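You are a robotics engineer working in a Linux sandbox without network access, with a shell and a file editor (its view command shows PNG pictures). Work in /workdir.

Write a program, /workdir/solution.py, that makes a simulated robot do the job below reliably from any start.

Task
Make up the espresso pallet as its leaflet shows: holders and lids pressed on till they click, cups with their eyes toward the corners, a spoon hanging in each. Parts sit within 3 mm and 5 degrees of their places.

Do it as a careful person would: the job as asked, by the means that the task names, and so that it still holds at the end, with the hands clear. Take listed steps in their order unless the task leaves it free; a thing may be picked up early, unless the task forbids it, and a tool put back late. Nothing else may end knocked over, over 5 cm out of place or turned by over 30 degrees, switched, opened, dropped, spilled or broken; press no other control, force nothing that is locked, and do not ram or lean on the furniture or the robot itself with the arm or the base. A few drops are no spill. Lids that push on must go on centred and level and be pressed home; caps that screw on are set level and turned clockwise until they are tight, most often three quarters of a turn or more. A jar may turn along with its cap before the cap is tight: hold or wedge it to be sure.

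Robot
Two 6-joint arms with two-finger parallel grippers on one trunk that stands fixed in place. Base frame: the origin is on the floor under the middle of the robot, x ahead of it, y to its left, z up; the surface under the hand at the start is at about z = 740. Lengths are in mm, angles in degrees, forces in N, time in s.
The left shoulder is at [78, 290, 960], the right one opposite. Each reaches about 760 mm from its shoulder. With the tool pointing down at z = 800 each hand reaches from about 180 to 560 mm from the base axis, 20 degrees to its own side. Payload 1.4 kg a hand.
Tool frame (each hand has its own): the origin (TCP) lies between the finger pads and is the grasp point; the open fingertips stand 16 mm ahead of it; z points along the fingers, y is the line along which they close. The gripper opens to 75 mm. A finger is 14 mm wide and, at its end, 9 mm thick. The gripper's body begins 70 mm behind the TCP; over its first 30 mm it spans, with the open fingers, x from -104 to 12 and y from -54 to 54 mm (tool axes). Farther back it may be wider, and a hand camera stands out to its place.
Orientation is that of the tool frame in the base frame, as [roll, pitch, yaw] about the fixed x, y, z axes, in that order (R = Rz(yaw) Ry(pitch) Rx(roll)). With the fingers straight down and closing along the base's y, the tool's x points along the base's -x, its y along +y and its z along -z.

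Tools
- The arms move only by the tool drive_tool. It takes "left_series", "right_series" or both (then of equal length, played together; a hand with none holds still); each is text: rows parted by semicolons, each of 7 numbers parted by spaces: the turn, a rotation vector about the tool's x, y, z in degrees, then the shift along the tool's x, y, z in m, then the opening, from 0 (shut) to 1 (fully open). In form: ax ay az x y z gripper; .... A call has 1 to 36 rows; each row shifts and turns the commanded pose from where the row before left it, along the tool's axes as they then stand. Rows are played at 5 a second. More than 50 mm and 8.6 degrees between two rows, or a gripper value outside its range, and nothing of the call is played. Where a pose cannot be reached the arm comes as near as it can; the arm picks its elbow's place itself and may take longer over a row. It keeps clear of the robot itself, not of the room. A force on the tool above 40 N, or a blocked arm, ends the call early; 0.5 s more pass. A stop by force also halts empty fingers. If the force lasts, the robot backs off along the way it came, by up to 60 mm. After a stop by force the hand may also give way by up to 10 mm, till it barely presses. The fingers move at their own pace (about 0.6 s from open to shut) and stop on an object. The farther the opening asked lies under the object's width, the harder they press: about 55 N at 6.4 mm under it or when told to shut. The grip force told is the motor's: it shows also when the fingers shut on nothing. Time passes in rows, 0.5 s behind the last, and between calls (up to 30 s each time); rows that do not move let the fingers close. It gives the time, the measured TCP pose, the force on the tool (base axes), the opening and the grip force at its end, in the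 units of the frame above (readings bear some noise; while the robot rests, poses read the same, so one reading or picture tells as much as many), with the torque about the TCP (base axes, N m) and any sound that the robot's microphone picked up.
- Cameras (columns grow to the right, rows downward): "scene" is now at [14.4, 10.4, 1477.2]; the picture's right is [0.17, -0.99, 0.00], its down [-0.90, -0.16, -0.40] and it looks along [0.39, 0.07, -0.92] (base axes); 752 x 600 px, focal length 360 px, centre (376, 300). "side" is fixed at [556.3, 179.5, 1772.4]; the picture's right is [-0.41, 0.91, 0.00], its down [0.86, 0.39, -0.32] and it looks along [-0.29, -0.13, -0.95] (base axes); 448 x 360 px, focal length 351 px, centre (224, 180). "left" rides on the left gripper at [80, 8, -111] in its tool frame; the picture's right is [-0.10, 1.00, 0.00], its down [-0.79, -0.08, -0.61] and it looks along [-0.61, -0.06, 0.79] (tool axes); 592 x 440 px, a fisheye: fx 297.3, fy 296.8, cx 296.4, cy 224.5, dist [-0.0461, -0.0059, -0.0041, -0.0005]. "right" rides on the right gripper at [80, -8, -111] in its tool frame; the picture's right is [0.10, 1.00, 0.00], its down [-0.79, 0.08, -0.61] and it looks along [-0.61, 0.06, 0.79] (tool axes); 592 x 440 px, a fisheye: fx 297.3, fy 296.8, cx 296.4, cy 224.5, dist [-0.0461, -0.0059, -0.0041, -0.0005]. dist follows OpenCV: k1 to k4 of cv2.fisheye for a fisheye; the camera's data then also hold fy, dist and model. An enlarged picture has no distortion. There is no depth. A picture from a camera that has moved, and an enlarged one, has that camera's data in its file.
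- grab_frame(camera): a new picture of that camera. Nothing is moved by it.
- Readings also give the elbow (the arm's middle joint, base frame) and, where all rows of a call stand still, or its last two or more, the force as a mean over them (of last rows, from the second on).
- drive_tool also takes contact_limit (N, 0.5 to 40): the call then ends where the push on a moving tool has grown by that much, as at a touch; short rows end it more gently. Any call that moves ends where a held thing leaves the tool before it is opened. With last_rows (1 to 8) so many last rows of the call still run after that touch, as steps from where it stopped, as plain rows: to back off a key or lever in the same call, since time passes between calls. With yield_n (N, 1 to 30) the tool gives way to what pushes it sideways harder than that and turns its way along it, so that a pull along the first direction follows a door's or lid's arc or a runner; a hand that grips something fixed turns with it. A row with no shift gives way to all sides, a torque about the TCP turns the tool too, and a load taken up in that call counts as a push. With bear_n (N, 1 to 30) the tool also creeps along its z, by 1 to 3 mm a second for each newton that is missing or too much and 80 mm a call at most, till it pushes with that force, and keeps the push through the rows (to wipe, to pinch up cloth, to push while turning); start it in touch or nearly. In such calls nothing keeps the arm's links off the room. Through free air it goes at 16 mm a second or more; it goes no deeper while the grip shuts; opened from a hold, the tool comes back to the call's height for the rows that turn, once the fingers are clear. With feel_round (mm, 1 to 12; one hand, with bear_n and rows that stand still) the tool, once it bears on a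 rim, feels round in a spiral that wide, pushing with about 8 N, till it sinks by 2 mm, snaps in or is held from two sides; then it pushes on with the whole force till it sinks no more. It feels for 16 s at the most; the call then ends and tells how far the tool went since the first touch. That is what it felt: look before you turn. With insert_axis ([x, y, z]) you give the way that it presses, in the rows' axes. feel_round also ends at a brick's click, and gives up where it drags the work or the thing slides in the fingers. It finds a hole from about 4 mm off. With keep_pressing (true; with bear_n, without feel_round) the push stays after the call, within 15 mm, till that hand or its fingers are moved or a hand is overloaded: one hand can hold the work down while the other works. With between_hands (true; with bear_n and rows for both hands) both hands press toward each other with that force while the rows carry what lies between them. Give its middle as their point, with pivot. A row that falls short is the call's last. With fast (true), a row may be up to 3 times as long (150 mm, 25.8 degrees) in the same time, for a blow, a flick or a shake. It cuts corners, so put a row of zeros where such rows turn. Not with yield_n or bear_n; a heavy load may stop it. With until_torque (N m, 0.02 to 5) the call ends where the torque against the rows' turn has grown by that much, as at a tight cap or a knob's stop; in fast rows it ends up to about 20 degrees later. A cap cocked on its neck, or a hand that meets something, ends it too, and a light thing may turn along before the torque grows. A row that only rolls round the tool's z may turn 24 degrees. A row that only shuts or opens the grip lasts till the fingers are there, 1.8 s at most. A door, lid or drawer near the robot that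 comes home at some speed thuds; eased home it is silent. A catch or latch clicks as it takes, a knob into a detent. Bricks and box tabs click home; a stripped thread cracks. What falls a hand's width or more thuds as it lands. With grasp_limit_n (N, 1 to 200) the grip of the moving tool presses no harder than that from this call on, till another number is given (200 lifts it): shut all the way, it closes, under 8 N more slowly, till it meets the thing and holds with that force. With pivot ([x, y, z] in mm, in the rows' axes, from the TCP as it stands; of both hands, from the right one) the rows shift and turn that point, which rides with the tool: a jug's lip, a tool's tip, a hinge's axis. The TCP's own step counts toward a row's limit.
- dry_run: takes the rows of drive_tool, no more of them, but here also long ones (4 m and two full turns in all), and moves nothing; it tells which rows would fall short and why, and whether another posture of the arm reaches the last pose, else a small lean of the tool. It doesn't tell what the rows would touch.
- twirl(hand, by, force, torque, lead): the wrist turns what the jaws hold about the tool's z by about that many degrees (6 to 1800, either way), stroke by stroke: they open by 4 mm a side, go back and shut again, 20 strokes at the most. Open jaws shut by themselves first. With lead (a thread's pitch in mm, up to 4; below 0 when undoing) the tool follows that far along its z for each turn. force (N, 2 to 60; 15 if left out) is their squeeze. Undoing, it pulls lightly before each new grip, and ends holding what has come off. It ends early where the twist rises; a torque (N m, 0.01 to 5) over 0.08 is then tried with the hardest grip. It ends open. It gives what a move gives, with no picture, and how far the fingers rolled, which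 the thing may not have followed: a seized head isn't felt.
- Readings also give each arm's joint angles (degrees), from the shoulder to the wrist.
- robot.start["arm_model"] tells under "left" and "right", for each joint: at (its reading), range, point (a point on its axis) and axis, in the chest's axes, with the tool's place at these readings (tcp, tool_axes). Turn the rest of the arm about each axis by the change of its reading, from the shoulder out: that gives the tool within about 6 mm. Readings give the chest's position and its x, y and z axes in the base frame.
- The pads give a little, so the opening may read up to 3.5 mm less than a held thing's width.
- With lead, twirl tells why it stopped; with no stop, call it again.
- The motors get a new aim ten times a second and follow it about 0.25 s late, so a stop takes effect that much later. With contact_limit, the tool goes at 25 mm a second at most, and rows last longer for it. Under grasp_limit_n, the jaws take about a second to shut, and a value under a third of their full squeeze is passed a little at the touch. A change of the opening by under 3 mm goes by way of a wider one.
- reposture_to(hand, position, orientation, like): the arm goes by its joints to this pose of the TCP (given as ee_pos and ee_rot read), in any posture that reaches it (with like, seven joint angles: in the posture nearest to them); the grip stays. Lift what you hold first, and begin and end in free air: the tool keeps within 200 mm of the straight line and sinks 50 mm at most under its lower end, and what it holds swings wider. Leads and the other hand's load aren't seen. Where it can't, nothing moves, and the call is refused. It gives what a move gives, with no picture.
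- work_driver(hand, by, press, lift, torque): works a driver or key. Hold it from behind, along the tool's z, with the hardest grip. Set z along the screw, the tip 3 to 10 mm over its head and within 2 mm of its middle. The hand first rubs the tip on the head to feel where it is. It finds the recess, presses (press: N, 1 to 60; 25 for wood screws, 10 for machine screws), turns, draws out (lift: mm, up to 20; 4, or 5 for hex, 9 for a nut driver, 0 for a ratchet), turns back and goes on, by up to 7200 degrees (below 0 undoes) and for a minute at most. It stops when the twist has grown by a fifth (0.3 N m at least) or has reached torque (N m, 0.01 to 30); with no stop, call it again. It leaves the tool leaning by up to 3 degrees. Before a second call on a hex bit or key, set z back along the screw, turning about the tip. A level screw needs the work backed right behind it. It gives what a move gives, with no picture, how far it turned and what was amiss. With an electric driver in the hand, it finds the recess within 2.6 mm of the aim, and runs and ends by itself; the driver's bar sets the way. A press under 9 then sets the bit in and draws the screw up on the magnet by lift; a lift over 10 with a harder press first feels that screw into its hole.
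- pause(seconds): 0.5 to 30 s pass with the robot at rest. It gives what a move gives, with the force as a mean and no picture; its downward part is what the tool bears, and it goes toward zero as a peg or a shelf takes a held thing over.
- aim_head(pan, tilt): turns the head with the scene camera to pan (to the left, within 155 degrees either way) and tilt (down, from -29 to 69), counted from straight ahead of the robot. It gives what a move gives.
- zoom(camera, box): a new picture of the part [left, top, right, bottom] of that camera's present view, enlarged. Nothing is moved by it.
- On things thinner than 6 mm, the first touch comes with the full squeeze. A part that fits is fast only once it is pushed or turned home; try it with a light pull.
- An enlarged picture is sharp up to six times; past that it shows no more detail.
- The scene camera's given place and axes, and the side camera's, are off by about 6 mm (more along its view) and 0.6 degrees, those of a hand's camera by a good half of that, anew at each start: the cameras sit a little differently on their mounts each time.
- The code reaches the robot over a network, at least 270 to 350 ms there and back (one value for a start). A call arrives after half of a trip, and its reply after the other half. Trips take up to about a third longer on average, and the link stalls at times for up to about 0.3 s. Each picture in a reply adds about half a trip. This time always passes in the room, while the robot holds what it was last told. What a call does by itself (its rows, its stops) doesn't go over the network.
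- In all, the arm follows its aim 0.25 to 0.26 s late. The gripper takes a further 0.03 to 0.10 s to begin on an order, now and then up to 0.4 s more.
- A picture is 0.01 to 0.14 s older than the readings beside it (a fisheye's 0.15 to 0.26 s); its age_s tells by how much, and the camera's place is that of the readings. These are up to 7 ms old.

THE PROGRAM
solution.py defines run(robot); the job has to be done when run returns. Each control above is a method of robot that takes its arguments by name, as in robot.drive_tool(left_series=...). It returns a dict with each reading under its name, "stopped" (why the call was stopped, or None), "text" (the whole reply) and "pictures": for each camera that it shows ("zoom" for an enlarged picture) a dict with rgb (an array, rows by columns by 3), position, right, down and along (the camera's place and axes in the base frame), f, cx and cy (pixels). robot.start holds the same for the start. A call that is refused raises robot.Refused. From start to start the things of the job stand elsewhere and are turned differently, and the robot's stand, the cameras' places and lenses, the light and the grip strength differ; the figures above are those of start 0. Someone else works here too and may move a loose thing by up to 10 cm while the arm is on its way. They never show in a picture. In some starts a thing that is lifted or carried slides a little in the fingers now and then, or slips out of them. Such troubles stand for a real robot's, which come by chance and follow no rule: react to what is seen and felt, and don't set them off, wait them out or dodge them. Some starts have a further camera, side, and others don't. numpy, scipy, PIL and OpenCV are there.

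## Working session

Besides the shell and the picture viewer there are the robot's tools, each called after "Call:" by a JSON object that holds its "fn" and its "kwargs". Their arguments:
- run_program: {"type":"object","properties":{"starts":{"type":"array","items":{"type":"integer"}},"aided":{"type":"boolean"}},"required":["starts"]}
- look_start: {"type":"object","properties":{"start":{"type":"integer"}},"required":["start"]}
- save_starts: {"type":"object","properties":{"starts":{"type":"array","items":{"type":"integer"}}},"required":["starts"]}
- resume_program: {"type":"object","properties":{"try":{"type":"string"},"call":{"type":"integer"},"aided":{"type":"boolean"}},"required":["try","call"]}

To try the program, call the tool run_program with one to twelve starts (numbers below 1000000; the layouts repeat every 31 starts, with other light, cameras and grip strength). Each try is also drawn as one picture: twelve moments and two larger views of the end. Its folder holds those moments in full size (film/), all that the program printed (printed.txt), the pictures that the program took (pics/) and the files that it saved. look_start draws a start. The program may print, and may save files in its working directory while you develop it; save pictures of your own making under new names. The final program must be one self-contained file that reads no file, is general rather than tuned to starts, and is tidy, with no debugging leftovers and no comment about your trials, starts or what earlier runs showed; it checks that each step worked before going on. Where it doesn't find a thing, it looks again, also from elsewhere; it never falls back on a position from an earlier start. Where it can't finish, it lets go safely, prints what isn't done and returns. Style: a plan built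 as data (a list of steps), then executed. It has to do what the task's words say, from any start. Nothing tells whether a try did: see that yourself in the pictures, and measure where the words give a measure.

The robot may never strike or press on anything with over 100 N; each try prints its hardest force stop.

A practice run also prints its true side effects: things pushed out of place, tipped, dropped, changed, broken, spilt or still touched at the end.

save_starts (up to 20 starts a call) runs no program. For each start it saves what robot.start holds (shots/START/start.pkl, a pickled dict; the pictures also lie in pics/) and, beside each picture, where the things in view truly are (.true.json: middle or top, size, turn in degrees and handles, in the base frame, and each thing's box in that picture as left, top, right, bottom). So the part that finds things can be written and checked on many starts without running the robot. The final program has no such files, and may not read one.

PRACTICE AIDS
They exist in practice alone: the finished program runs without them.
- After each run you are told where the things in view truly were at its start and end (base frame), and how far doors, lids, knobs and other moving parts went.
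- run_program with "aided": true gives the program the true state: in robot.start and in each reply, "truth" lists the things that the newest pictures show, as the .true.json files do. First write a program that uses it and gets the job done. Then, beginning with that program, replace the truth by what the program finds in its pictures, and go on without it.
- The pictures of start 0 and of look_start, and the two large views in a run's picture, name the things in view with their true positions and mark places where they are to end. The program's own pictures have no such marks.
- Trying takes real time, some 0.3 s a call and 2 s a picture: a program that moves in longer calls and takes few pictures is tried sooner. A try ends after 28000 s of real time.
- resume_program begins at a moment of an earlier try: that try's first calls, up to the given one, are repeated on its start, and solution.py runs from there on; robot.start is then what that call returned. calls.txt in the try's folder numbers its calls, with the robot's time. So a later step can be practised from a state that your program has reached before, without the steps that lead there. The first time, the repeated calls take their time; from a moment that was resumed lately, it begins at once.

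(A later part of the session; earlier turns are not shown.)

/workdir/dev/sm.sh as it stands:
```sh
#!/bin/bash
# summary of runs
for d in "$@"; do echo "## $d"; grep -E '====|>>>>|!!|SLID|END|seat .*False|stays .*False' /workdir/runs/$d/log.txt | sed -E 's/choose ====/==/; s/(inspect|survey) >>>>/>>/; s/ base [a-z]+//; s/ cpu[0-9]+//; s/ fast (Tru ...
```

```bash
cd /workdir; for r in 023_start98 023_start93 023_start66; do bash dev/sm.sh $r | grep -vE '>> (holder|lid)' | sed -n '/move .* spoon/,$p' | cut -c1-185; done
```

```text
[745] == move right spoon [400.1 -297.1] h0 p31 -> [538.1 5.8 848.9] H0 drop 8 cost 26.5 t1422.3 
[763] sight_load spoon True w18.0 t5.8 d[-0.5 0.5 -0.3 4.7 0.1 -2.9] SLID 0.68/56 0.41/33 0.74/59 0.84/67
[810] >> spoon [0.5 0.7 -0.1 -3. 1.2 1.1] az-57 truth [([537.0, -6.0, 823.0], 178.0, 3)] [-135.0] 0.90/36
[810] == move right spoon [437.6 -281.2] h0 p8 -> [346.4 4.8 849.2] H-180 drop 15 cost 5.9 t1520.2 
[835] sight_load spoon True w18.4 t7.9 d[-0.4 0.6 -0.1 7.2 -0.4 -1.1] SLID 0.61/35 0.67/36 0.34/19 0.85/45
[880] >> spoon [-0.4 -0. -0. 0.4 -0.3 -1.1] az46 truth [([343.0, -5.0, 823.0], -180.0, 1)] [-135.0] 0.95/39
[880] == move left spoon [342.1 7.5] h0 p8 -> [439.8 106.7 848.6] H180 drop 15 cost 7.4 t1623.0 
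[937] seat spoon False n12 
[962] seat spoon False n12 
[966] sight_load spoon True w18.3 t5.0 d[0.3 0. -0.5 -0.3 4.9 -0.1] SLID 0.59/57 0.88/92 0.87/91 0.87/91
[983] seat spoon False n11 
[1025] >> spoon [-2.8 -0.9 -1.2 1.3 -6.1 0.9] az42 truth [([439.0, 93.0, 823.0], 95.0, 7)] [-135.0] 0.95/35
[1025] == move right spoon [470.2 -261.9] h0 p8 -> [445.1 -92. 849.8] H-180 drop 15 cost 6.6 t1819.2 
[1050] sight_load spoon True w18.3 t6.3 d[0.3 0.2 0.5 6.1 -0.9 -1. ] SLID 0.57/32 0.57/31 0.41/23 0.85/46
[1056] !!  spoon at corner 2: the right arm was stopped: out of reach.
[1100] == move right spoon [470.5 -263. ] h0 p24 -> [445.1 -92. 849.8] H-180 drop 15 cost 7.1 t1946.0 
[1180] >> spoon [-1.8 -0. -0.3 -1. -5.2 0.2] az-43 truth [([444.0, -104.0, 823.0], -89.0, 6)] [-135.0] 0.97/38
[1180] == move right spoon [504.2 -246.3] h0 p8 -> [341.9 5.9 850.1] H-180 drop 15 cost 6.4 t2059.6 
[1204] sight_load spoon True w18.2 t7.9 d[0.6 0. 0.4 7.7 0.2 -1.3] SLID 0.70/37 0.65/34 0.41/22 0.92/49
[1254] >> spoon [-1.6 0. -0.3 0. -4.8 -3.7] az49 truth [([342.0, -5.0, 823.0], 178.0, 5)] [-135.0] 0.97/37
[1257] >> cup [-0.8 -0.3 1.7 0.2 0.3 -3.1] az-53 truth [([510.0, -4.0, 811.0], -2.0, 0)] [-135.0] 0.83/252
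[1257] >> FAULT the cup at corner 1 is turned by 3.1 degrees 
[1276] >> cup [0.4 1.1 2.1 0.5 -0.2 0.1] az60 truth [([511.0, -3.0, 811.0], 0.0, 0)] [-135.0] 0.84/254
[1280] >> spoon [-0.6 0.3 0. -1.6 -1.5 0.4] az61 truth [([538.0, -3.0, 823.0], -178.0, 2)] [-135.0] 0.95/39
[1283] >> cup [-2.3 -0.4 2.1 0. 0.5 6.3] az41 truth [([441.0, 63.0, 811.0], 95.0, 0)] [-135.0] 0.58/171
[1283] >> FAULT the cup at corner 3 is turned by 6.3 degrees 
[1309] >> cup [-2. 0.3 2.5 -0.1 1. 4.8] az-55 truth [([441.0, 63.0, 811.0], 95.0, 0)] [-135.0] 0.69/191
[1309] >> FAULT the cup at corner 3 is turned by 4.8 degrees 
[1327] >> cup [-1.3 0.3 3. 0.4 1.3 6.9] az44 truth [([442.0, 64.0, 811.0], 95.0, 0)] [-135.0] 0.59/175
[1327] >> FAULT the cup at corner 3 is turned by 6.9 degrees 
[1346] >> cup [0.6 -0.2 2.8 0.1 0.7 1.9] az44 truth [([443.0, 65.0, 811.0], 89.0, 0)] [-135.0] 0.67/202
[1351] >> spoon [-2.8 1.2 0.1 1.9 -6.6 -2. ] az42 truth [([444.0, 95.0, 823.0], 89.0, 7)] [-135.0] 0.95/38
[1351] >> FAULT the spoon at corner 3 is tilted by 6.9 degrees 
[1351] == straddle left spoon [442.4 105.7] h-90 p16 -> [441.3 102.8 849.4] H-90 drop 0 cost 3.1 t2371.7 
[1365] straighten >>>> ax0 n14 from [6.6 1.8] [([444.0, 95.0, 823.0], 89.0, 7)] to [0.8 6.2] [([444.0, 96.0, 823.0], 89.0, 1)] cup [([443.0, 65.0, 811.0], 89.0, 0)] 
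[1369] >> spoon [-0.6 1.2 0.6 1.6 0.2 -2.1] az42 truth [([444.0, 96.0, 823.0], 89.0, 1)] [-135.0] 0.93/41
[1373] >> cup [0.5 1.1 1.3 0.5 0.1 -0.3] az-47 truth [([443.0, -74.0, 811.0], -89.0, 0)] [-135.0] 0.76/230
[1377] >> spoon [-2.3 -0. -0.4 -1. -6.6 0.6] az-47 truth [([444.0, -104.0, 823.0], -89.0, 7)] [-135.0] 0.97/37
[1377] >> FAULT the spoon at corner 2 is tilted by 6.7 degrees 
[1377] == straddle right spoon [442.2 -93.7] h90 p16 -> [442.1 -91.4 849.5] H90 drop 0 cost 3.5 t2426.7 
[1398] straighten >>>> ax0 n21 from [6.6 -0.9] [([444.0, -104.0, 823.0], -89.0, 7)] to [1.3 -0.4] [([444.0, -103.0, 823.0], -90.0, 1)] cup [([443.0, -73.0, 811.0], -90.0, 0)] 
[1402] >> spoon [0.2 0.2 0.1 -1.2 0.6 0.6] az-43 truth [([444.0, -103.0, 823.0], -90.0, 2)] [-135.0] 1.00/41
[1405] >> cup [0.2 0.4 0.5 -0.1 0.7 0.6] az46 truth [([372.0, -5.0, 811.0], -179.0, 0)] [-135.0] 0.72/215
[1409] >> spoon [-1.9 0.3 -0.2 -0.1 -4.5 -2.2] az46 truth [([342.0, -5.0, 823.0], 178.0, 5)] [-135.0] 0.95/37
[1409] >> FAULT the spoon at corner 4 is tilted by 4.5 degrees 
[1409] == straddle left spoon [340.2 7.8] h90 p8 -> [342.1 7.5 849.5] H90 drop 0 cost 3.3 t2485.8 
[1430] straighten >>>> ax0 n21 from [4.5 -0.2] [([342.0, -5.0, 823.0], 178.0, 5)] to [-4.7 0.4] [([342.0, -5.0, 823.0], 179.0, 1)] cup [([372.0, -5.0, 811.0], -179.0, 0)] 
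[1434] >> spoon [-0.1 0.2 -0. -0.4 -0.5 -0.2] az-45 truth [([343.0, -5.0, 823.0], 180.0, 0)] [-135.0] 0.93/38
[1437] >> cup [0.3 1.9 1.1 0. 0.3 0.9] az57 truth [([511.0, -3.0, 811.0], 0.0, 0)] [-135.0] 0.85/253
[1441] >> spoon [-0.7 0.3 -0. -1.5 -2.3 0.8] az59 truth [([538.0, -3.0, 823.0], -178.0, 3)] [-135.0] 0.95/39
[1444] >> cup [0.3 -0.5 3.6 -1.5 1.4 2.1] az45 truth [([443.0, 65.0, 811.0], 89.0, 0)] [-135.0] 0.65/195
[1448] >> spoon [-0.5 1.1 0.6 1.9 -0. -2.3] az44 truth [([444.0, 96.0, 823.0], 89.0, 1)] [-135.0] 0.93/39
[1452] >> cup [-0.7 1.7 0.3 0.6 1. -0.2] az-47 truth [([443.0, -73.0, 811.0], -90.0, 0)] [-135.0] 0.77/232
[1456] >> spoon [0.3 0.2 0. -0.8 1. -0.1] az-48 truth [([444.0, -103.0, 823.0], -90.0, 1)] [-135.0] 1.00/40
[1459] >> cup [-1.1 0.2 0.5 -0. 0.7 1.2] az54 truth [([374.0, -5.0, 811.0], -179.0, 0)] [-135.0] 0.72/218
[1459] >>>> JOB DONE [] 3584 [('plate', -135.0, 0), ('o cup', 89.0, 0), ('spoon', 180.0, 0), ('o cup', -179.0, 0), ('spoon', -90.0, 1), ('o cup', 0.0, 0), ('o cup', -90.0, 0),
[1462] !! The pallet is made up.
[1463] END t 2619.3 cpu 602.395450738
[497] == move right spoon [475.9 -184.3] h0 p-0 -> [179.7 104.2 849.6] H180 drop 46 cost 10.2 t1007.6 
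[516] sight_load spoon True w18.0 t5.6 d[-0.5 0.4 -0.3 5.4 -0.1 0. ] SLID 0.43/20 0.64/29 0.43/20 0.89/40
[564] >> spoon [-2.3 0.4 -0.2 -4. -5.4 1.3] az-53 truth [([168.0, 102.0, 823.0], 149.0, 7)] [-82.0] 0.92/24
[564] == move left spoon [495.3 -72.7] h0 p31 -> [315.7 120.7 849.4] H-180 drop 15 cost 8.5 t1139.3 
[587] sight_load spoon True w18.3 t5.5 d[-0.6 -0.2 -0.2 -4.9 -0. 3. ] SLID 0.48/41 0.46/39 0.41/36 0.98/83
[632] >> spoon [-2.1 -0.6 0.1 6.3 -5.9 -0.5] az43 truth [([311.0, 125.0, 823.0], 54.0, 7)] [-82.0] 0.90/35
[633] == move right spoon [486.3 -148.9] h0 p8 -> [199.9 -36.2 849.6] H180 drop 15 cost 5.7 t1241.0 
[656] sight_load spoon True w18.2 t4.4 d[-1. 0.4 -0.4 3.9 -0.8 -0.6] SLID 0.47/27 0.67/39 0.31/18 0.84/48
[704] >> spoon [-1.4 -0. -0.2 -0.4 -4.3 2.5] az49 truth [([192.0, -36.0, 823.0], -122.0, 4)] [-82.0] 0.97/39
[704] == move right spoon [489. -109.6] h0 p8 -> [336.9 -13.7 848.7] H-180 drop 15 cost 5.8 t1350.7 
[768] >> spoon [-2.3 -0.4 -0.6 2.4 -7.5 0.2] az-40 truth [([328.0, -16.0, 823.0], -37.0, 7)] [-82.0] 0.90/35
[777] >> cup [1.8 -0.2 1.2 -0.8 0.5 3.2] az-53 truth [([194.0, 87.0, 811.0], 146.0, 0)] [-82.0] 0.84/240
[777] >> FAULT the cup at corner 3 is turned by 3.2 degrees 
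[799] >> cup [0.5 -0.5 1.6 -0.9 0.4 0.4] az-47 truth [([195.0, 87.0, 811.0], 143.0, 0)] [-82.0] 0.79/234
[803] >> spoon [-2.4 0.6 -0.3 -5.3 -5.9 2. ] az-46 truth [([170.0, 104.0, 823.0], 145.0, 8)] [-82.0] 0.89/33
[803] >> FAULT the spoon at corner 3 is tilted by 7.9 degrees 
[803] == None 
[803] == None 
[803] !!  spoon at corner 3: no spoon can be brought there.
[807] >> FAULT the spoon at corner 3 is tilted by 7.9 degrees 
[807] == None 
[807] == None 
[807] !!  spoon at corner 3: no spoon can be brought there.
[810] >> FAULT the spoon at corner 3 is tilted by 7.9 degrees 
[810] == None 
[810] == None 
[810] !!  spoon at corner 3: no spoon can be brought there.
[816] >> cup [0.7 0.9 1.1 -0. 0.2 1.5] az54 truth [([292.0, 101.0, 811.0], 54.0, 0)] [-82.0] 0.86/254
[820] >> spoon [-2.7 -0.8 -0.2 5.8 -7.2 -1.6] az53 truth [([310.0, 125.0, 823.0], 54.0, 8)] [-82.0] 0.79/30
[820] >> FAULT the spoon at corner 1 is tilted by 9.2 degrees 
[820] == straddle left spoon [316.5 126.6] h-90 p8 -> [315.6 124. 849.5] H-90 drop 0 cost 3.2 t1583.3 
[837] straighten >>>> ax0 n17 from [7.3 5.7] [([310.0, 125.0, 823.0], 54.0, 8)] to [1.2 8.9] [([310.0, 123.0, 823.0], 55.0, 6)] cup [([291.0, 100.0, 811.0], 55.0, 0)] 
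[841] >> spoon [-1.2 -1. 0.3 7.8 -4.7 -0.8] az43 truth [([310.0, 123.0, 823.0], 55.0, 6)] [-82.0] 0.92/36
[841] >> FAULT the spoon at corner 1 is tilted by 9.2 degrees 
[841] == straddle left spoon [315. 126.1] h-90 p8 -> [315.1 124.6 849.7] H-90 drop 0 cost 3.5 t1620.8 
[859] straighten >>>> ax0 n18 from [4.8 7.8] [([310.0, 123.0, 823.0], 55.0, 6)] to [1.3 5.8] [([310.0, 124.0, 824.0], 55.0, 5)] cup [([291.0, 100.0, 811.0], 55.0, 0)] 
[863] >> spoon [0.4 -1.3 0.3 5.9 0.7 -1.1] az43 truth [([310.0, 123.0, 824.0], 55.0, 5)] [-82.0] 0.88/37
[863] >> FAULT the spoon at corner 1 is tilted by 5.9 degrees 
[863] == straddle left spoon [313.6 124.8] h-180 p16 -> [314.9 124.4 850. ] H-180 drop 0 cost 2.0 t1659.6 
[884] straighten >>>> ax1 n21 from [-0.6 5.9] [([310.0, 123.0, 824.0], 55.0, 5)] to [-4.6 1.2] [([309.0, 125.0, 824.0], 57.0, 6)] cup [([291.0, 100.0, 811.0], 55.0, 0)] 
[888] >> spoon [1.3 -0.5 0.3 1.9 4.2 1.4] az42 truth [([309.0, 125.0, 824.0], 57.0, 5)] [-82.0] 0.84/37
[888] >> FAULT the spoon at corner 1 is tilted by 4.7 degrees 
[893] >> cup [0.3 1.4 2.1 0.9 1.8 0.5] az-39 truth [([210.0, -11.0, 811.0], -127.0, 0)] [-82.0] 0.76/212
[901] >> spoon [-1.5 0.1 0.1 -0.4 -4.1 2.9] az51 truth [([192.0, -36.0, 823.0], -122.0, 5)] [-82.0] 0.97/39
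[901] >> FAULT the spoon at corner 4 is tilted by 4.2 degrees 
[913] == None 
[913] >> FAULT the spoon at corner 4 is tilted by 4.2 degrees 
[925] == None 
[925] >> FAULT the spoon at corner 4 is tilted by 4.2 degrees 
[937] == None 
[937] >> FAULT the spoon at corner 4 is tilted by 4.2 degrees 
[940] >> cup [0.2 -1.9 0.9 0.1 0.9 -0.8] az-40 truth [([305.0, 3.0, 811.0], -37.0, 0)] [-82.0] 0.66/196
[944] >> spoon [-2.2 -0.3 -0.4 2.2 -6.9 0.4] az-41 truth [([328.0, -16.0, 823.0], -37.0, 7)] [-82.0] 0.85/33
[944] >> FAULT the spoon at corner 2 is tilted by 7.2 degrees 
[944] == straddle right spoon [336.3 -14.5] h90 p8 -> [334.4 -13.4 849.5] H90 drop 0 cost 3.2 t1778.4 
[965] straighten >>>> ax0 n21 from [6.9 2.2] [([328.0, -16.0, 823.0], -37.0, 7)] to [1.3 1.3] [([328.0, -15.0, 823.0], -38.0, 1)] cup [([304.0, 4.0, 811.0], -39.0, 0)] 
[969] >> spoon [0.1 0.6 0.1 0.3 0.1 2.2] az-41 truth [([328.0, -15.0, 823.0], -38.0, 1)] [-82.0] 0.88/37
[976] >> cup [0.2 -0.9 0.7 0. 1. 0. ] az-50 truth [([195.0, 87.0, 811.0], 143.0, 0)] [-82.0] 0.82/245
[980] >> spoon [-2.4 0.8 -0.3 -5.7 -6.3 2.9] az-49 truth [([170.0, 104.0, 823.0], 145.0, 8)] [-82.0] 0.84/31
[980] >> FAULT the spoon at corner 3 is tilted by 8.5 degrees 
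[980] == None 
[980] == None 
[980] !!  spoon at corner 3: no spoon can be brought there.
[984] >> FAULT the spoon at corner 3 is tilted by 8.5 degrees 
[984] == None 
[984] == None 
[984] !!  spoon at corner 3: no spoon can be brought there.
[987] >> FAULT the spoon at corner 3 is tilted by 8.5 degrees 
[987] == None 
[987] == None 
[987] !!  spoon at corner 3: no spoon can be brought there.
[993] >> cup [-0.6 1. 1.2 -0.6 1.4 1.9] az54 truth [([291.0, 100.0, 811.0], 55.0, 0)] [-82.0] 0.84/251
[997] >> spoon [1.7 -0.7 -0. 1.7 4.5 0.2] az54 truth [([309.0, 125.0, 824.0], 57.0, 5)] [-82.0] 0.85/35
[997] >> FAULT the spoon at corner 1 is tilted by 4.8 degrees 
[997] == straddle left spoon [312.9 121.3] h-90 p8 -> [314.4 122.3 849.4] H-90 drop 0 cost 3.8 t1907.1 
[1013] straighten >>>> ax0 n16 from [-4.5 1.7] [([309.0, 125.0, 824.0], 57.0, 5)] to [-3.2 -0. ] [([309.0, 125.0, 824.0], 57.0, 5)] cup [([291.0, 100.0, 811.0], 55.0, 0)] 
[1017] >> spoon [1. -0.5 0. 1.8 4.1 -1.1] az43 truth [([309.0, 125.0, 824.0], 57.0, 5)] [-82.0] 0.81/35
[1017] >> FAULT the spoon at corner 1 is tilted by 4.5 degrees 
[1017] == straddle left spoon [314. 123.1] h-90 p24 -> [315. 123.6 849.3] H-90 drop 0 cost 4.0 t1944.1 
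[1036] straighten >>>> ax0 n19 from [-4.1 1.8] [([309.0, 125.0, 824.0], 57.0, 5)] to [-0.1 9. ] [([309.0, 124.0, 823.0], 57.0, 3)] cup [([291.0, 100.0, 811.0], 55.0, 0)] 
[1040] >> spoon [0.4 -0.4 -0. 1.2 1.7 -2. ] az44 truth [([309.0, 124.0, 823.0], 57.0, 3)] [-82.0] 0.88/36
[1045] >> cup [1. 1.1 1.3 0.1 0.2 0.2] az-38 truth [([210.0, -11.0, 811.0], -127.0, 0)] [-82.0] 0.79/224
[1053] >> spoon [-1.5 -0.1 -0.3 -0.4 -4.6 2.6] az52 truth [([192.0, -36.0, 823.0], -122.0, 5)] [-82.0] 0.95/38
[1053] >> FAULT the spoon at corner 4 is tilted by 4.6 degrees 
[1055] == straddle right spoon [200.1 -34.6] h-90 p8 -> [201. -33.3 849.6] H-90 drop 0 cost 3.2 t2025.8 
[1070] straighten >>>> ax0 n15 from [4.6 -0.3] [([192.0, -36.0, 823.0], -122.0, 5)] to [-0.5 -0.4] [([192.0, -35.0, 823.0], -125.0, 1)] cup [([210.0, -11.0, 811.0], -127.0, 0)
[1074] >> spoon [0.3 -0.4 0.1 -0.2 -0.6 -0.6] az49 truth [([192.0, -35.0, 823.0], -125.0, 1)] [-82.0] 0.95/39
[1077] >> cup [-0.9 -0.9 1.2 0.8 1.4 -2.4] az-38 truth [([304.0, 4.0, 811.0], -39.0, 0)] [-82.0] 0.65/190
[1081] >> spoon [0.3 0.2 -0. 0.9 1.2 1.2] az-40 truth [([328.0, -15.0, 823.0], -38.0, 1)] [-82.0] 1.00/42
[1090] >> cup [0.4 -0.8 1.9 -0.8 0.5 0.1] az-50 truth [([195.0, 87.0, 811.0], 143.0, 0)] [-82.0] 0.80/236
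[1094] >> spoon [-2.5 0.9 -0.4 -5.8 -6.6 2.9] az-49 truth [([170.0, 104.0, 823.0], 145.0, 8)] [-82.0] 0.86/32
[1094] >> FAULT the spoon at corner 3 is tilted by 8.7 degrees 
[1094] == None 
[1094] == None 
[1094] !!  spoon at corner 3: no spoon can be brought there.
[1098] >> FAULT the spoon at corner 3 is tilted by 8.7 degrees 
[1098] == None 
[1098] == None 
[1098] !!  spoon at corner 3: no spoon can be brought there.
[1101] >> FAULT the spoon at corner 3 is tilted by 8.7 degrees 
[1101] == None 
[1101] == None 
[1101] !!  spoon at corner 3: no spoon can be brought there.
[1107] >> cup [-1. 1.1 0.8 -0.4 0.4 2.2] az53 truth [([291.0, 100.0, 811.0], 55.0, 0)] [-82.0] 0.85/254
[1111] >> spoon [1. -0.5 0.1 1.6 2. -0.7] az53 truth [([309.0, 124.0, 823.0], 57.0, 3)] [-82.0] 0.98/40
[1115] >> cup [1.7 -0.3 2.5 -0.1 0.1 0.2] az-50 truth [([210.0, -11.0, 811.0], -127.0, 0)] [-82.0] 0.77/207
[1115] >>>> JOB DONE ['is tilted by 8.7 degrees'] 2676 [('plate', -82.0, 0), ('o cup', -39.0, 0), ('spoon', 57.0, 3), ('o cup', 143.0, 0), ('spoon', -38.0, 1), ('o cup', 55.0,
[1119] !! Not done: the spoon at corner 3 is tilted by 8.7 degrees.
[1120] END t 2196.7 cpu 554.018240667
[505] == move right spoon [624.7 -120.6] h0 p38 -> [356.2 83.2 849.1] H-180 drop 15 cost 7.5 t1020.4 
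[573] >> spoon [0.7 -0.1 0. -0.5 1.3 1.8] az46 truth [([356.0, 95.0, 823.0], -130.0, 2)] [-88.0] 0.95/39
[573] == move left spoon [356. 85.1] h0 p8 -> [488.1 229.3 849.4] H-0 drop 15 cost 11.2 t1123.1 
[598] sight_load spoon True w18.1 t7.7 d[2. -0.3 1.4 5.9 -0.6 -0.6] SLID 0.74/48 0.29/18 0.29/18 0.98/62
[647] >> spoon [-0.2 -0. -0.1 0.9 -2. 1.8] az42 truth [([489.0, 239.0, 823.0], -131.0, 2)] [-88.0] 0.88/38
[647] == move right spoon [621. -80.8] h0 p38 -> [356.3 83. 849.5] H-180 drop 15 cost 7.7 t1232.8 
[726] >> spoon [-0.8 0.5 0.3 -0.4 -2.7 -3.2] az46 truth [([355.0, 95.0, 823.0], -135.0, 4)] [-88.0] 0.66/27
[726] == move left spoon [354.2 83.8] h0 p8 -> [493.4 90. 848.9] H0 drop 15 cost 14.3 t1349.0 
[741] sight_load spoon True w18.4 t5.1 d[1. -0.8 0.4 4.3 0.7 -0.8] SLID 0.42/27 0.52/33 0.37/23 0.78/51
[791] >> spoon [-0.8 0.8 -0.3 -4.6 -2.3 -0.3] az-49 truth [([492.0, 101.0, 823.0], 135.0, 6)] [-88.0] 1.00/47
[791] == move left spoon [619.5 -5. ] h0 p49 -> [349.9 223.9 849.7] H-180 drop 15 cost 8.8 t1455.8 
[810] sight_load spoon True w18.1 t4.3 d[-1.3 -0.1 -0.3 -3. -0.8 3.7] SLID 0.74/75 0.30/31 0.28/28 0.97/95
[864] >> spoon [-1.4 0.1 -0.4 0.4 -4. 0.3] az42 truth [([351.0, 235.0, 823.0], 138.0, 4)] [-88.0] 0.97/38
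[864] == move right spoon [623.9 -44.6] h0 p45 -> [355.2 80.2 850.1] H-180 drop 15 cost 8.0 t1563.4 
[924] >> spoon [-2.2 0.1 -0.4 -1.2 -6.8 -2.5] az47 truth [([357.0, 95.0, 823.0], -134.0, 7)] [-88.0] 0.77/30
[928] >> cup [1.1 1.7 2.2 -0.1 0.2 0.5] az45 truth [([470.0, 219.0, 811.0], 47.0, 0)] [-88.0] 0.81/240
[932] >> spoon [-0.6 0.2 -0. 0.2 -2.1 0.9] az44 truth [([489.0, 239.0, 823.0], -131.0, 3)] [-88.0] 0.90/38
[936] >> cup [-0.6 0. 0.6 0.5 0.7 -0.4] az-49 truth [([473.0, 121.0, 811.0], -43.0, 0)] [-88.0] 0.73/218
[940] >> spoon [-0.8 0.5 -0.2 -4.4 -2.5 -0.4] az-50 truth [([492.0, 101.0, 823.0], 136.0, 6)] [-88.0] 1.00/47
[940] >> FAULT the spoon at corner 2 is tilted by 5.0 degrees 
[940] == straddle left spoon [491.6 91.9] h90 p16 -> [491.9 91.1 849.5] H90 drop 0 cost 4.1 t1706.8 
[963] straighten >>>> ax0 n23 from [-2.4 4.4] [([492.0, 101.0, 823.0], 136.0, 6)] to [-0.2 6.1] [([493.0, 100.0, 823.0], 137.0, 5)] cup [([474.0, 120.0, 811.0], -43.0, 0)] 
[971] >> spoon [-1.5 -1.9 -0. 8.9 -2.1 0.3] az-94 truth [([493.0, 100.0, 823.0], 137.0, 5)] [-88.0] 0.88/36
[971] >> FAULT the spoon at corner 2 is tilted by 9.1 degrees 
[971] == None 
[971] == move left spoon [491. 85.7] h0 p16 -> [493.4 86.1 849.7] H-0 drop 8 cost 25.9 t1766.2 
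[988] stays cup False 0.16/17
[991] !!  spoon at corner 2: the spoon does not come out of the cup.
[999] >> spoon [-1.2 -0.7 -0.3 -2.4 -2. -3.8] az-50 truth [([491.0, 98.0, 824.0], 133.0, 1)] [-88.0] 1.00/47
[1004] >> cup [0.9 -0.2 1.5 0.3 0.2 0.6] az42 truth [([373.0, 215.0, 811.0], 137.0, 0)] [-88.0] 0.79/231
[1008] >> spoon [-2.2 -0.1 -0.3 0.4 -6.4 -0. ] az44 truth [([351.0, 235.0, 823.0], 138.0, 6)] [-88.0] 0.93/37
[1008] >> FAULT the spoon at corner 3 is tilted by 6.4 degrees 
[1008] == straddle left spoon [346.9 222.9] h-90 p8 -> [348.6 221.5 849.5] H-90 drop 0 cost 3.2 t1849.0 
[1036] straighten >>>> ax0 n28 from [6.4 0.4] [([351.0, 235.0, 823.0], 138.0, 6)] to [-0. -0.1] [([350.0, 235.0, 823.0], 138.0, 2)] cup [([373.0, 215.0, 811.0], 137.0, 0)] 
[1040] >> spoon [0.3 -0.3 0.1 0.8 0.9 0.3] az43 truth [([350.0, 235.0, 823.0], 138.0, 2)] [-88.0] 0.95/40
[1043] >> cup [-1.4 1.2 0.6 -0.4 0.9 -0.8] az-44 truth [([377.0, 117.0, 811.0], -134.0, 0)] [-88.0] 0.76/223
[1047] >> spoon [-2.5 0. -0.4 -1. -6.8 -0.2] az-45 truth [([357.0, 95.0, 823.0], -134.0, 7)] [-88.0] 0.97/38
[1047] >> FAULT the spoon at corner 4 is tilted by 6.8 degrees 
[1047] == straddle left spoon [353. 79.1] h90 p8 -> [354.8 80.9 849.5] H90 drop 0 cost 3.2 t1917.3 
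[1061] straighten >>>> ax0 n14 from [6.8 -1. ] [([357.0, 95.0, 823.0], -134.0, 7)] to [7. -1.7] [([356.0, 94.0, 824.0], -134.0, 4)] cup [([377.0, 117.0, 811.0], -134.0, 0)] 
[1065] >> spoon [0.9 0.3 -0.1 -1.1 3.8 0.2] az-48 truth [([356.0, 94.0, 824.0], -134.0, 4)] [-88.0] 0.88/37
[1065] >> FAULT the spoon at corner 4 is tilted by 3.9 degrees 
[1065] == straddle left spoon [354.9 81.6] h90 p8 -> [354.5 80.8 849.5] H90 drop 0 cost 3.5 t1949.5 
[1085] straighten >>>> ax0 n20 from [-3.8 -1.1] [([356.0, 94.0, 824.0], -134.0, 4)] to [-2.2 0.7] [([356.0, 95.0, 823.0], -134.0, 2)] cup [([377.0, 117.0, 811.0], -134.0, 0)] 
[1089] >> spoon [0.8 0.2 0.1 -1. 2.1 -0.2] az-47 truth [([356.0, 95.0, 823.0], -134.0, 2)] [-88.0] 0.88/38
[1093] >> cup [1. 1.5 0.8 -0.4 0.3 0.9] az55 truth [([470.0, 219.0, 811.0], 47.0, 0)] [-88.0] 0.81/245
[1097] >> spoon [-0.8 0.1 0. 0. -2.7 0.8] az54 truth [([489.0, 239.0, 823.0], -131.0, 3)] [-88.0] 0.95/40
[1101] >> cup [0.7 -1.2 1.5 0.3 0.3 -8. ] az-42 truth [([473.0, 118.0, 811.0], -51.0, 0)] [-88.0] 0.74/221
[1101] >> FAULT the cup at corner 2 is turned by 8.0 degrees 
[1124] >> cup [1.5 -0. 1.9 -0.5 -1.3 -0.5] az-69 truth [([475.0, 119.0, 811.0], -43.0, 0)] [-88.0] 0.82/226
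[1132] >> spoon [-2.5 0.7 1.2 2.4 -3.7 2.6] az-91 truth [([496.0, 101.0, 823.0], 136.0, 5)] [-88.0] 0.59/26
[1132] >> FAULT the spoon at corner 2 is tilted by 4.4 degrees 
[1132] == straddle left spoon [493.3 87.6] h-90 p-0 -> [494.6 85.4 849.6] H-90 drop 0 cost 4.5 t2093.0 
[1147] straighten >>>> ax0 n15 from [-3.6 -2.5] [([496.0, 101.0, 823.0], 136.0, 5)] to [-2.3 3.1] [([495.0, 100.0, 823.0], 136.0, 2)] cup [([475.0, 119.0, 811.0], -43.0, 0)] 
[1152] >> spoon [-0.6 -0.1 0. 0.3 -2.5 0.5] az-50 truth [([495.0, 100.0, 823.0], 136.0, 2)] [-88.0] 1.00/47
[1157] >> cup [0.4 -0.1 0.5 -0.3 0.8 0.8] az43 truth [([373.0, 215.0, 811.0], 137.0, 0)] [-88.0] 0.79/233
[1161] >> spoon [0.1 -0.5 0.3 1. 0.2 0.3] az44 truth [([350.0, 235.0, 823.0], 138.0, 1)] [-88.0] 0.95/40
[1164] >> cup [-1.4 0.8 0.3 -0.1 0.4 -1.2] az-45 truth [([377.0, 117.0, 811.0], -134.0, 0)] [-88.0] 0.78/230
[1168] >> spoon [0.6 0.2 0.1 -1. 1.6 0.1] az-45 truth [([356.0, 95.0, 823.0], -134.0, 2)] [-88.0] 0.93/39
[1172] >> cup [0.5 1.5 0.8 -0.4 0.4 0.7] az43 truth [([470.0, 219.0, 811.0], 47.0, 0)] [-88.0] 0.81/241
[1176] >> spoon [-0.7 0.1 -0. 0.3 -3. 1.6] az43 truth [([489.0, 239.0, 823.0], -131.0, 3)] [-88.0] 0.95/41
[1180] >> cup [1.9 -0.7 1.3 0.3 0.3 -0.9] az-50 truth [([475.0, 119.0, 811.0], -43.0, 0)] [-88.0] 0.75/224
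[1180] >>>> JOB DONE [] 2836 [('plate', -88.0, 0), ('o cup', 47.0, 0), ('spoon', 138.0, 1), ('o cup', 137.0, 0), ('spoon', -134.0, 2), ('o cup', -43.0, 0), ('spoon', 136.0, 2)
[1184] !! The pallet is made up.
[1185] END t 2239.8 cpu 514.559842243
```

```bash
cd /workdir; grep -n 'checkpoint' runs/023_start98/log.txt | sed -n 9,16p; awk -F'[][]' '$2>=595 && $2<=700' runs/023_start98/log.txt | cut -c1-200 | grep -v 'refit plate'
```

```text
270:[383] #### checkpoint 8 the cup at corner 3
291:[413] #### checkpoint 9 the cup at corner 1
323:[482] #### checkpoint 10 the lid at corner 4
357:[533] #### checkpoint 11 the lid at corner 2
398:[599] #### checkpoint 12 the lid at corner 3
448:[686] #### checkpoint 13 the lid at corner 1
489:[745] #### checkpoint 14 the spoon at corner 1
532:[810] #### checkpoint 15 the spoon at corner 3
[598] refit cup True [443.5 -53.6 772.7] y-90.5 t0.3 d[1. -1.6 0.8 -1.1] 0.99/136 0.79/77 0.94/292
[599] refit lid True [443.9 -54. 840.3] y-89.8 t0.5 d[0.1 -0.1 0.1 0.6] 1.00/106 1.00/74 1.00/179
[599] survey >>>> lid [0.1 0.1 0.1 0.6 0. 0.6] az-102 fast True truth [([443.0, -65.0, 847.0], -90.0, 0)] [-135.0] 1.00/179
[599] #### checkpoint 12 the lid at corner 3
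[599] choose ==== move left lid [709.6 91.1] h-150 p49 -> [442.2 69.2 839.5] H-150 base cup drop 0 cost 14.0 t1156.3 cpu269 
[605] refit lid True [710.6 90.8 740.8] y125.9 t0.4 d[1. -0.3 0.8 0.7] 1.00/89 1.00/60 1.00/149
[608] refit lid True [710.7 90.5 741.3] y124.7 t0.9 d[0.1 -0.3 0.6 -1.2] 1.00/80 1.00/52 0.99/131
[610] refit lid True [710.3 90.3 741.7] y124.7 t1.0 d[-0.4 -0.2 0.4 -0. ] 1.00/75 0.96/46 1.00/122
[613]  drive {'grasp_limit_n': 200.0} F [-3.6, 1.1, 1.3] z 768.0 w 57.6  
[615] sight_load lid True w57.6 t1.0 d[-3.9 0.2 -1.8 -0. -0.1 0. ] SLID 0.09/6 0.42/19 0.32/20 0.79/87
[618] refit cup True [442.8 64.7 773.4] y89.9 t0.5 d[-0. 0.5 -0.1 -0.2] 0.80/121 0.73/80 0.81/198
[619] sight_load lid True w57.6 t0.2 d[0.1 -0. 0. 0. 0.1 -0. ] 0.78/50 0.51/22 0.25/16 0.65/72
[623] refit cup True [443. 65.1 773.1] y90.3 t0.4 d[-0. 0.3 0.1 0.3] 0.76/81 0.71/75 0.79/154
[624] sight_load lid True w57.6 t0.6 d[0. -0. -0. -0. 0. 0.] 0.88/56 0.49/22 0.22/14 0.72/79
[625] line_up n9 0 [-0.9 0.4 14.2 -0.1 0.1 -0.4] 
[626]  drive {'contact_limit': 7.0} F [0.3, 0.2, 0.5] z 864.0 w 57.6 row 6 the force on the tool  
[628]  drive  F [-0.2, 1.4, 6.3] z 863.3 w 57.6  
[629]  drive  F [-4.0, 2.7, 8.2] z 862.3 w 57.6  ['heard: pop']
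[630]  drive  F [-4.3, 3.2, 6.1] z 863.2 w 57.4  
[630] lower [-5.7 -2.4 1.9 -1. 1.6 -0.7] 
[631]  drive  F [-5.1, 3.3, 6.4] z 864.3 w 57.4  
[631] seat lid False n6 
[634] refit cup False [443. 65. 773.9] y90.5 t0.3 d[0. 0. 0. -0.] 0.44/35
[634] line_up n2 0 [-7. -2.9 12.6 -1.1 2.3 -1. ] 
[634] !! Trouble with the lid at corner 3: the cup is not as it was.
[638]  drive {'contact_limit': 7.0} F [2.1, -2.0, -1.1] z 775.5 w 56.8 row 8 the force on the tool  
[646] search_for Head lid [(([374., -171.]), 93)] 
[646] choose ==== move right lid [374.4 -171.3] h-30 p24 -> [443. 64.8 839.5] H-30 base cup drop 0 cost 4.4 t1255.2 cpu290 
[650] refit lid True [373.3 -172.3 739.4] y92.8 t0.3 d[-1.2 -1. -0.6 -0. ] 0.42/32 0.42/32 0.71/120
[652] refit lid True [374.7 -170.7 738.6] y93.0 t0.6 d[1.4 1.6 -0.8 0.2] 1.00/96 0.90/56 0.96/152
[655] refit lid True [374.4 -170.7 738.3] y93.4 t0.7 d[-0.3 -0. -0.2 0.4] 1.00/91 0.97/56 0.99/148
[657]  drive {'grasp_limit_n': 200.0} F [-1.7, -0.1, 0.6] z 758.0 w 57.7  
[659] sight_load lid True w57.7 t0.8 d[-2.8 0.5 -0. 0.3 -0.2 0.4] SLID 1.00/73 0.87/48 0.95/121
[662] refit cup True [441.6 68. 772.7] y90.5 t0.4 d[-0.3 -2. -0.8 -0. ] 0.93/91 0.00/0 0.91/89
[663] sight_load lid True w57.7 t0.3 d[0. -0. 0. 0.2 0. 0.4] 1.00/73 0.69/38 0.87/111
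[666] refit cup True [441. 68.8 772.7] y90.5 t0.4 d[0.1 -0.1 0.1 -0. ] 0.75/45 0.00/0 0.80/48
[667] sight_load lid True w57.7 t0.3 d[-0. -0. 0. 0.1 0. 0.1] 1.00/73 0.67/37 0.87/111
[668] line_up n8 0 [0.3 -0.2 15.3 0.1 0.1 -0.1] 
[669]  drive {'contact_limit': 7.0} F [-1.3, 0.3, -0.7] z 870.0 w 57.7 row 2 the force on the tool  
[677] lower [2.3 -2.5 7.2 -0.3 -0. -0.1] 
[678] bear 6 F [-7.7, -5.9, -0.4] off [-2.7 -3. -1.6 -1.3 0.7 -0.1]
[679]  drive  F [-2.7, -1.2, 3.1] z 860.1 w 57.7  ['heard: snap']
[679] bear 9 F [-2.7, -1.2, 3.1] off [-1.3 -2.4 -2.3 -1. 0.6 -0.1]
[680] seat lid True n12 
[685] refit cup False [441.6 69. 773.1] y90.6 t0.8 d[0. 0. 0. -0.] 0.46/62
[686] refit lid True [441. 67.2 843.2] y91.3 t0.5 d[-1.1 -1.1 2.6 0.6] 1.00/103 1.00/74 1.00/177
[686] survey >>>> lid [-1. 1.2 2.6 -0.8 0.2 0.7] az105 fast True truth [([442.0, 55.0, 849.0], 91.0, 0)] [-135.0] 1.00/177
[686] #### checkpoint 13 the lid at corner 1
[686] choose ==== move right lid [668.3 -6.1] h30 p45 -> [502.7 7.1 839.5] H30 base cup drop 0 cost 12.0 t1326.8 cpu301 
[691] refit lid True [670.9 -5.6 742.6] y5.2 t1.0 d[2.6 0.5 2.6 0.8] 1.00/91 1.00/60 1.00/151
[694] refit lid True [671.2 -4.9 744.1] y4.9 t1.3 d[0.2 0.7 1.5 -0.3] 1.00/83 0.98/52 0.99/135
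[696] refit lid True [671. -4.7 743.4] y4.9 t1.5 d[-0.2 0.2 -0.7 -0. ] 1.00/78 0.86/44 0.94/120
[698]  drive {'grasp_limit_n': 200.0} F [3.6, 1.4, 0.5] z 756.7 w 57.6  
[700] sight_load lid True w57.6 t1.7 d[-2.4 0.4 0.7 0.1 -0.2 -0.1] SLID 0.99/66 0.70/33 0.70/33 0.84/96
```

```bash
cd /workdir; awk -F'[][]' '$2>=1281 && $2<=1347' runs/023_start98/log.txt | cut -c1-200 | grep -v 'refit plate'; echo; sed -n '/checkpoint 1 /,/checkpoint 2 /p' runs/023_start93/log.txt | cut -c1-200
```

```text
[1283] refit cup True [442.6 62.6 775.2] y96.6 t0.6 d[0.1 -0.5 -0.2 2.2] 0.77/102 0.65/36 0.58/171
[1283] survey >>>> cup [-2.3 -0.4 2.1 0. 0.5 6.3] az41 fast False truth [([441.0, 63.0, 811.0], 95.0, 0)] [-135.0] 0.58/171
[1283] inspect >>>> FAULT the cup at corner 3 is turned by 6.3 degrees 
[1283] choose ==== shove left lid [442.7 63.2] h-135 p16 -> [442.3 65.5 841.6] H-44 base None drop 0 cost 2.6 t2240.6 cpu501 
[1286] refit cup True [441.6 63. 774.8] y96.4 t0.5 d[-0.2 0.1 -0.1 -0.1] 0.78/108 0.59/32 0.58/178
[1287] refit lid True [441.6 63.6 842.2] y91.5 t0.4 d[-0. 0. -0.1 -5.5] 0.91/97 0.93/66 0.91/161
[1291] refit cup True [441.3 62.6 774.6] y96.3 t0.6 d[0. -0.1 -0.1 0. ] 0.73/93 0.53/28 0.68/199
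[1292] refit lid True [441.4 63.3 842. ] y91.6 t0.5 d[0. 0. -0. 0.2] 0.99/88 0.99/67 0.97/153
[1294]  drive {'grasp_limit_n': 200.0} F [-0.1, 0.8, 0.9] z 863.6 w 58.2  
[1297] settle n2 miss [0.7 -1.1 -0. -0.1 -0. -0. ] 
[1300] shove -6.3 fast True 
[1303] refit cup True [443. 64.5 775.2] y90.1 t0.4 d[-0. -2.2 0.3 -0. ] 0.47/23 0.47/23 0.58/171
[1306] refit cup True [441.4 64.3 774.6] y89.8 t0.5 d[0.1 0.7 0.4 -0. ] 0.45/21 0.45/21 0.55/167
[1309] refit cup True [441. 64.4 775.9] y94.6 t0.7 d[-0.1 -0.7 -0.2 4.9] 0.95/87 0.95/37 0.69/191
[1309] survey >>>> cup [-2. 0.3 2.5 -0.1 1. 4.8] az-55 fast False truth [([441.0, 63.0, 811.0], 95.0, 0)] [-135.0] 0.69/191
[1309] inspect >>>> FAULT the cup at corner 3 is turned by 4.8 degrees 
[1309] choose ==== shove left lid [440.7 65.7] h-150 p8 -> [441.1 67.8 841.9] H-65 base None drop 0 cost 2.6 t2292.5 cpu515 
[1312] refit cup True [441.9 64.4 775.9] y95.0 t0.8 d[0.4 -0.7 0.2 0. ] 0.68/86 0.38/16 0.49/146
[1313] refit lid True [442. 65.3 843. ] y85.1 t0.6 d[-0.1 -0.1 -0.2 -5.2] 0.86/84 0.85/60 0.88/148
[1317] refit cup True [441. 62.3 775.3] y94.7 t0.7 d[-0. 0. -0.1 0. ] 0.71/96 0.40/19 0.63/192
[1318] refit lid True [441.1 63.2 842.4] y84.8 t0.5 d[-0. 0.1 -0.1 -0. ] 0.88/87 0.87/60 0.88/148
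[1320]  drive {'grasp_limit_n': 200.0} F [-1.7, 0.8, 0.6] z 862.7 w 57.1  
[1323]  drive  F [2.6, -0.7, 0.5] z 860.7 w 69.3  ['heard: snap']
[1324] shove -4.8 fast True 
[1327] refit cup True [443.1 65.9 776.2] y97.4 t1.1 d[-0.5 -0.6 0.4 6.9] 0.75/100 0.73/45 0.59/175
[1327] survey >>>> cup [-1.3 0.3 3. 0.4 1.3 6.9] az44 fast False truth [([442.0, 64.0, 811.0], 95.0, 0)] [-135.0] 0.59/175
[1327] inspect >>>> FAULT the cup at corner 3 is turned by 6.9 degrees 
[1327] choose ==== shove left lid [443.3 67.5] h-165 p8 -> [443.7 68.7 842.1] H-84 base None drop 0 cost 2.7 t2327.5 cpu523 
[1330] refit cup True [440.5 63.4 775.8] y95.1 t1.5 d[-0.2 -0.2 -0.1 -1.5] 0.76/95 0.95/38 0.57/171
[1331] refit lid True [441.4 64.5 842.7] y82.2 t1.2 d[-0. -0.3 -0.1 -3. ] 0.95/89 1.00/70 0.97/159
[1335] refit cup True [440.8 64.5 775.3] y95.2 t1.6 d[0. 0.1 0. -0.1] 0.72/97 0.95/38 0.71/218
[1336] refit lid True [441.7 65.3 842.2] y82.3 t1.1 d[-0. -0.4 -0.1 0.1] 0.91/89 0.99/66 0.95/157
[1339]  drive {'grasp_limit_n': 200.0} F [0.8, -0.3, 0.3] z 862.2 w 58.4  
[1343] shove -6.9 fast True 
[1346] refit cup True [443.7 67.3 775.7] y91.8 t1.0 d[0.5 0.4 -0.2 3.6] 0.70/93 0.81/47 0.67/202
[1346] survey >>>> cup [0.6 -0.2 2.8 0.1 0.7 1.9] az44 fast False truth [([443.0, 65.0, 811.0], 89.0, 0)] [-135.0] 0.67/202
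[1346] #### checkpoint 21 the spoon at corner 3

[91] #### checkpoint 1 the plate
[91] inspect >>>> FAULT the plate is too near the robot 
[91] choose ==== shove right holder [290.8 9.7] h45 p8 -> [321.1 9.7 767. ] H50 base None drop 0 cost 1.9 t232.0 cpu79 
[93] refit plate True [242.8 51.3 767.7] y4.8 t0.2 d[-1.6 2.3 0.7 0.1] 0.91/201 0.91/201 0.94/315
[94] refit holder True [289.3 12.1 767.4] y5.2 t0.2 d[0.1 0. -0.1 -0.1] 0.91/79 0.60/52 0.93/160
[98] refit plate True [243.4 51.3 768. ] y4.8 t0.3 d[0.6 -0.1 0.3 -0.1] 0.90/203 0.90/304
[99] refit holder True [290. 12. 767.6] y5.1 t0.2 d[0.1 0. -0.1 -0. ] 0.91/78 0.54/50 0.91/156
[101]  drive {'grasp_limit_n': 200.0} F [0.2, 0.0, 1.9] z 793.3 w 53.4  
[102]  drive  F [-4.7, -3.6, 1.2] z 794.6 w 53.4  ['heard: pop']
[104] settle n2 miss [-9. -1.6 1.4 -0.3 2.2 -0.4] 
[107] shove 0.0 fast False 
[107] #### checkpoint 2 the holder at corner 2
```

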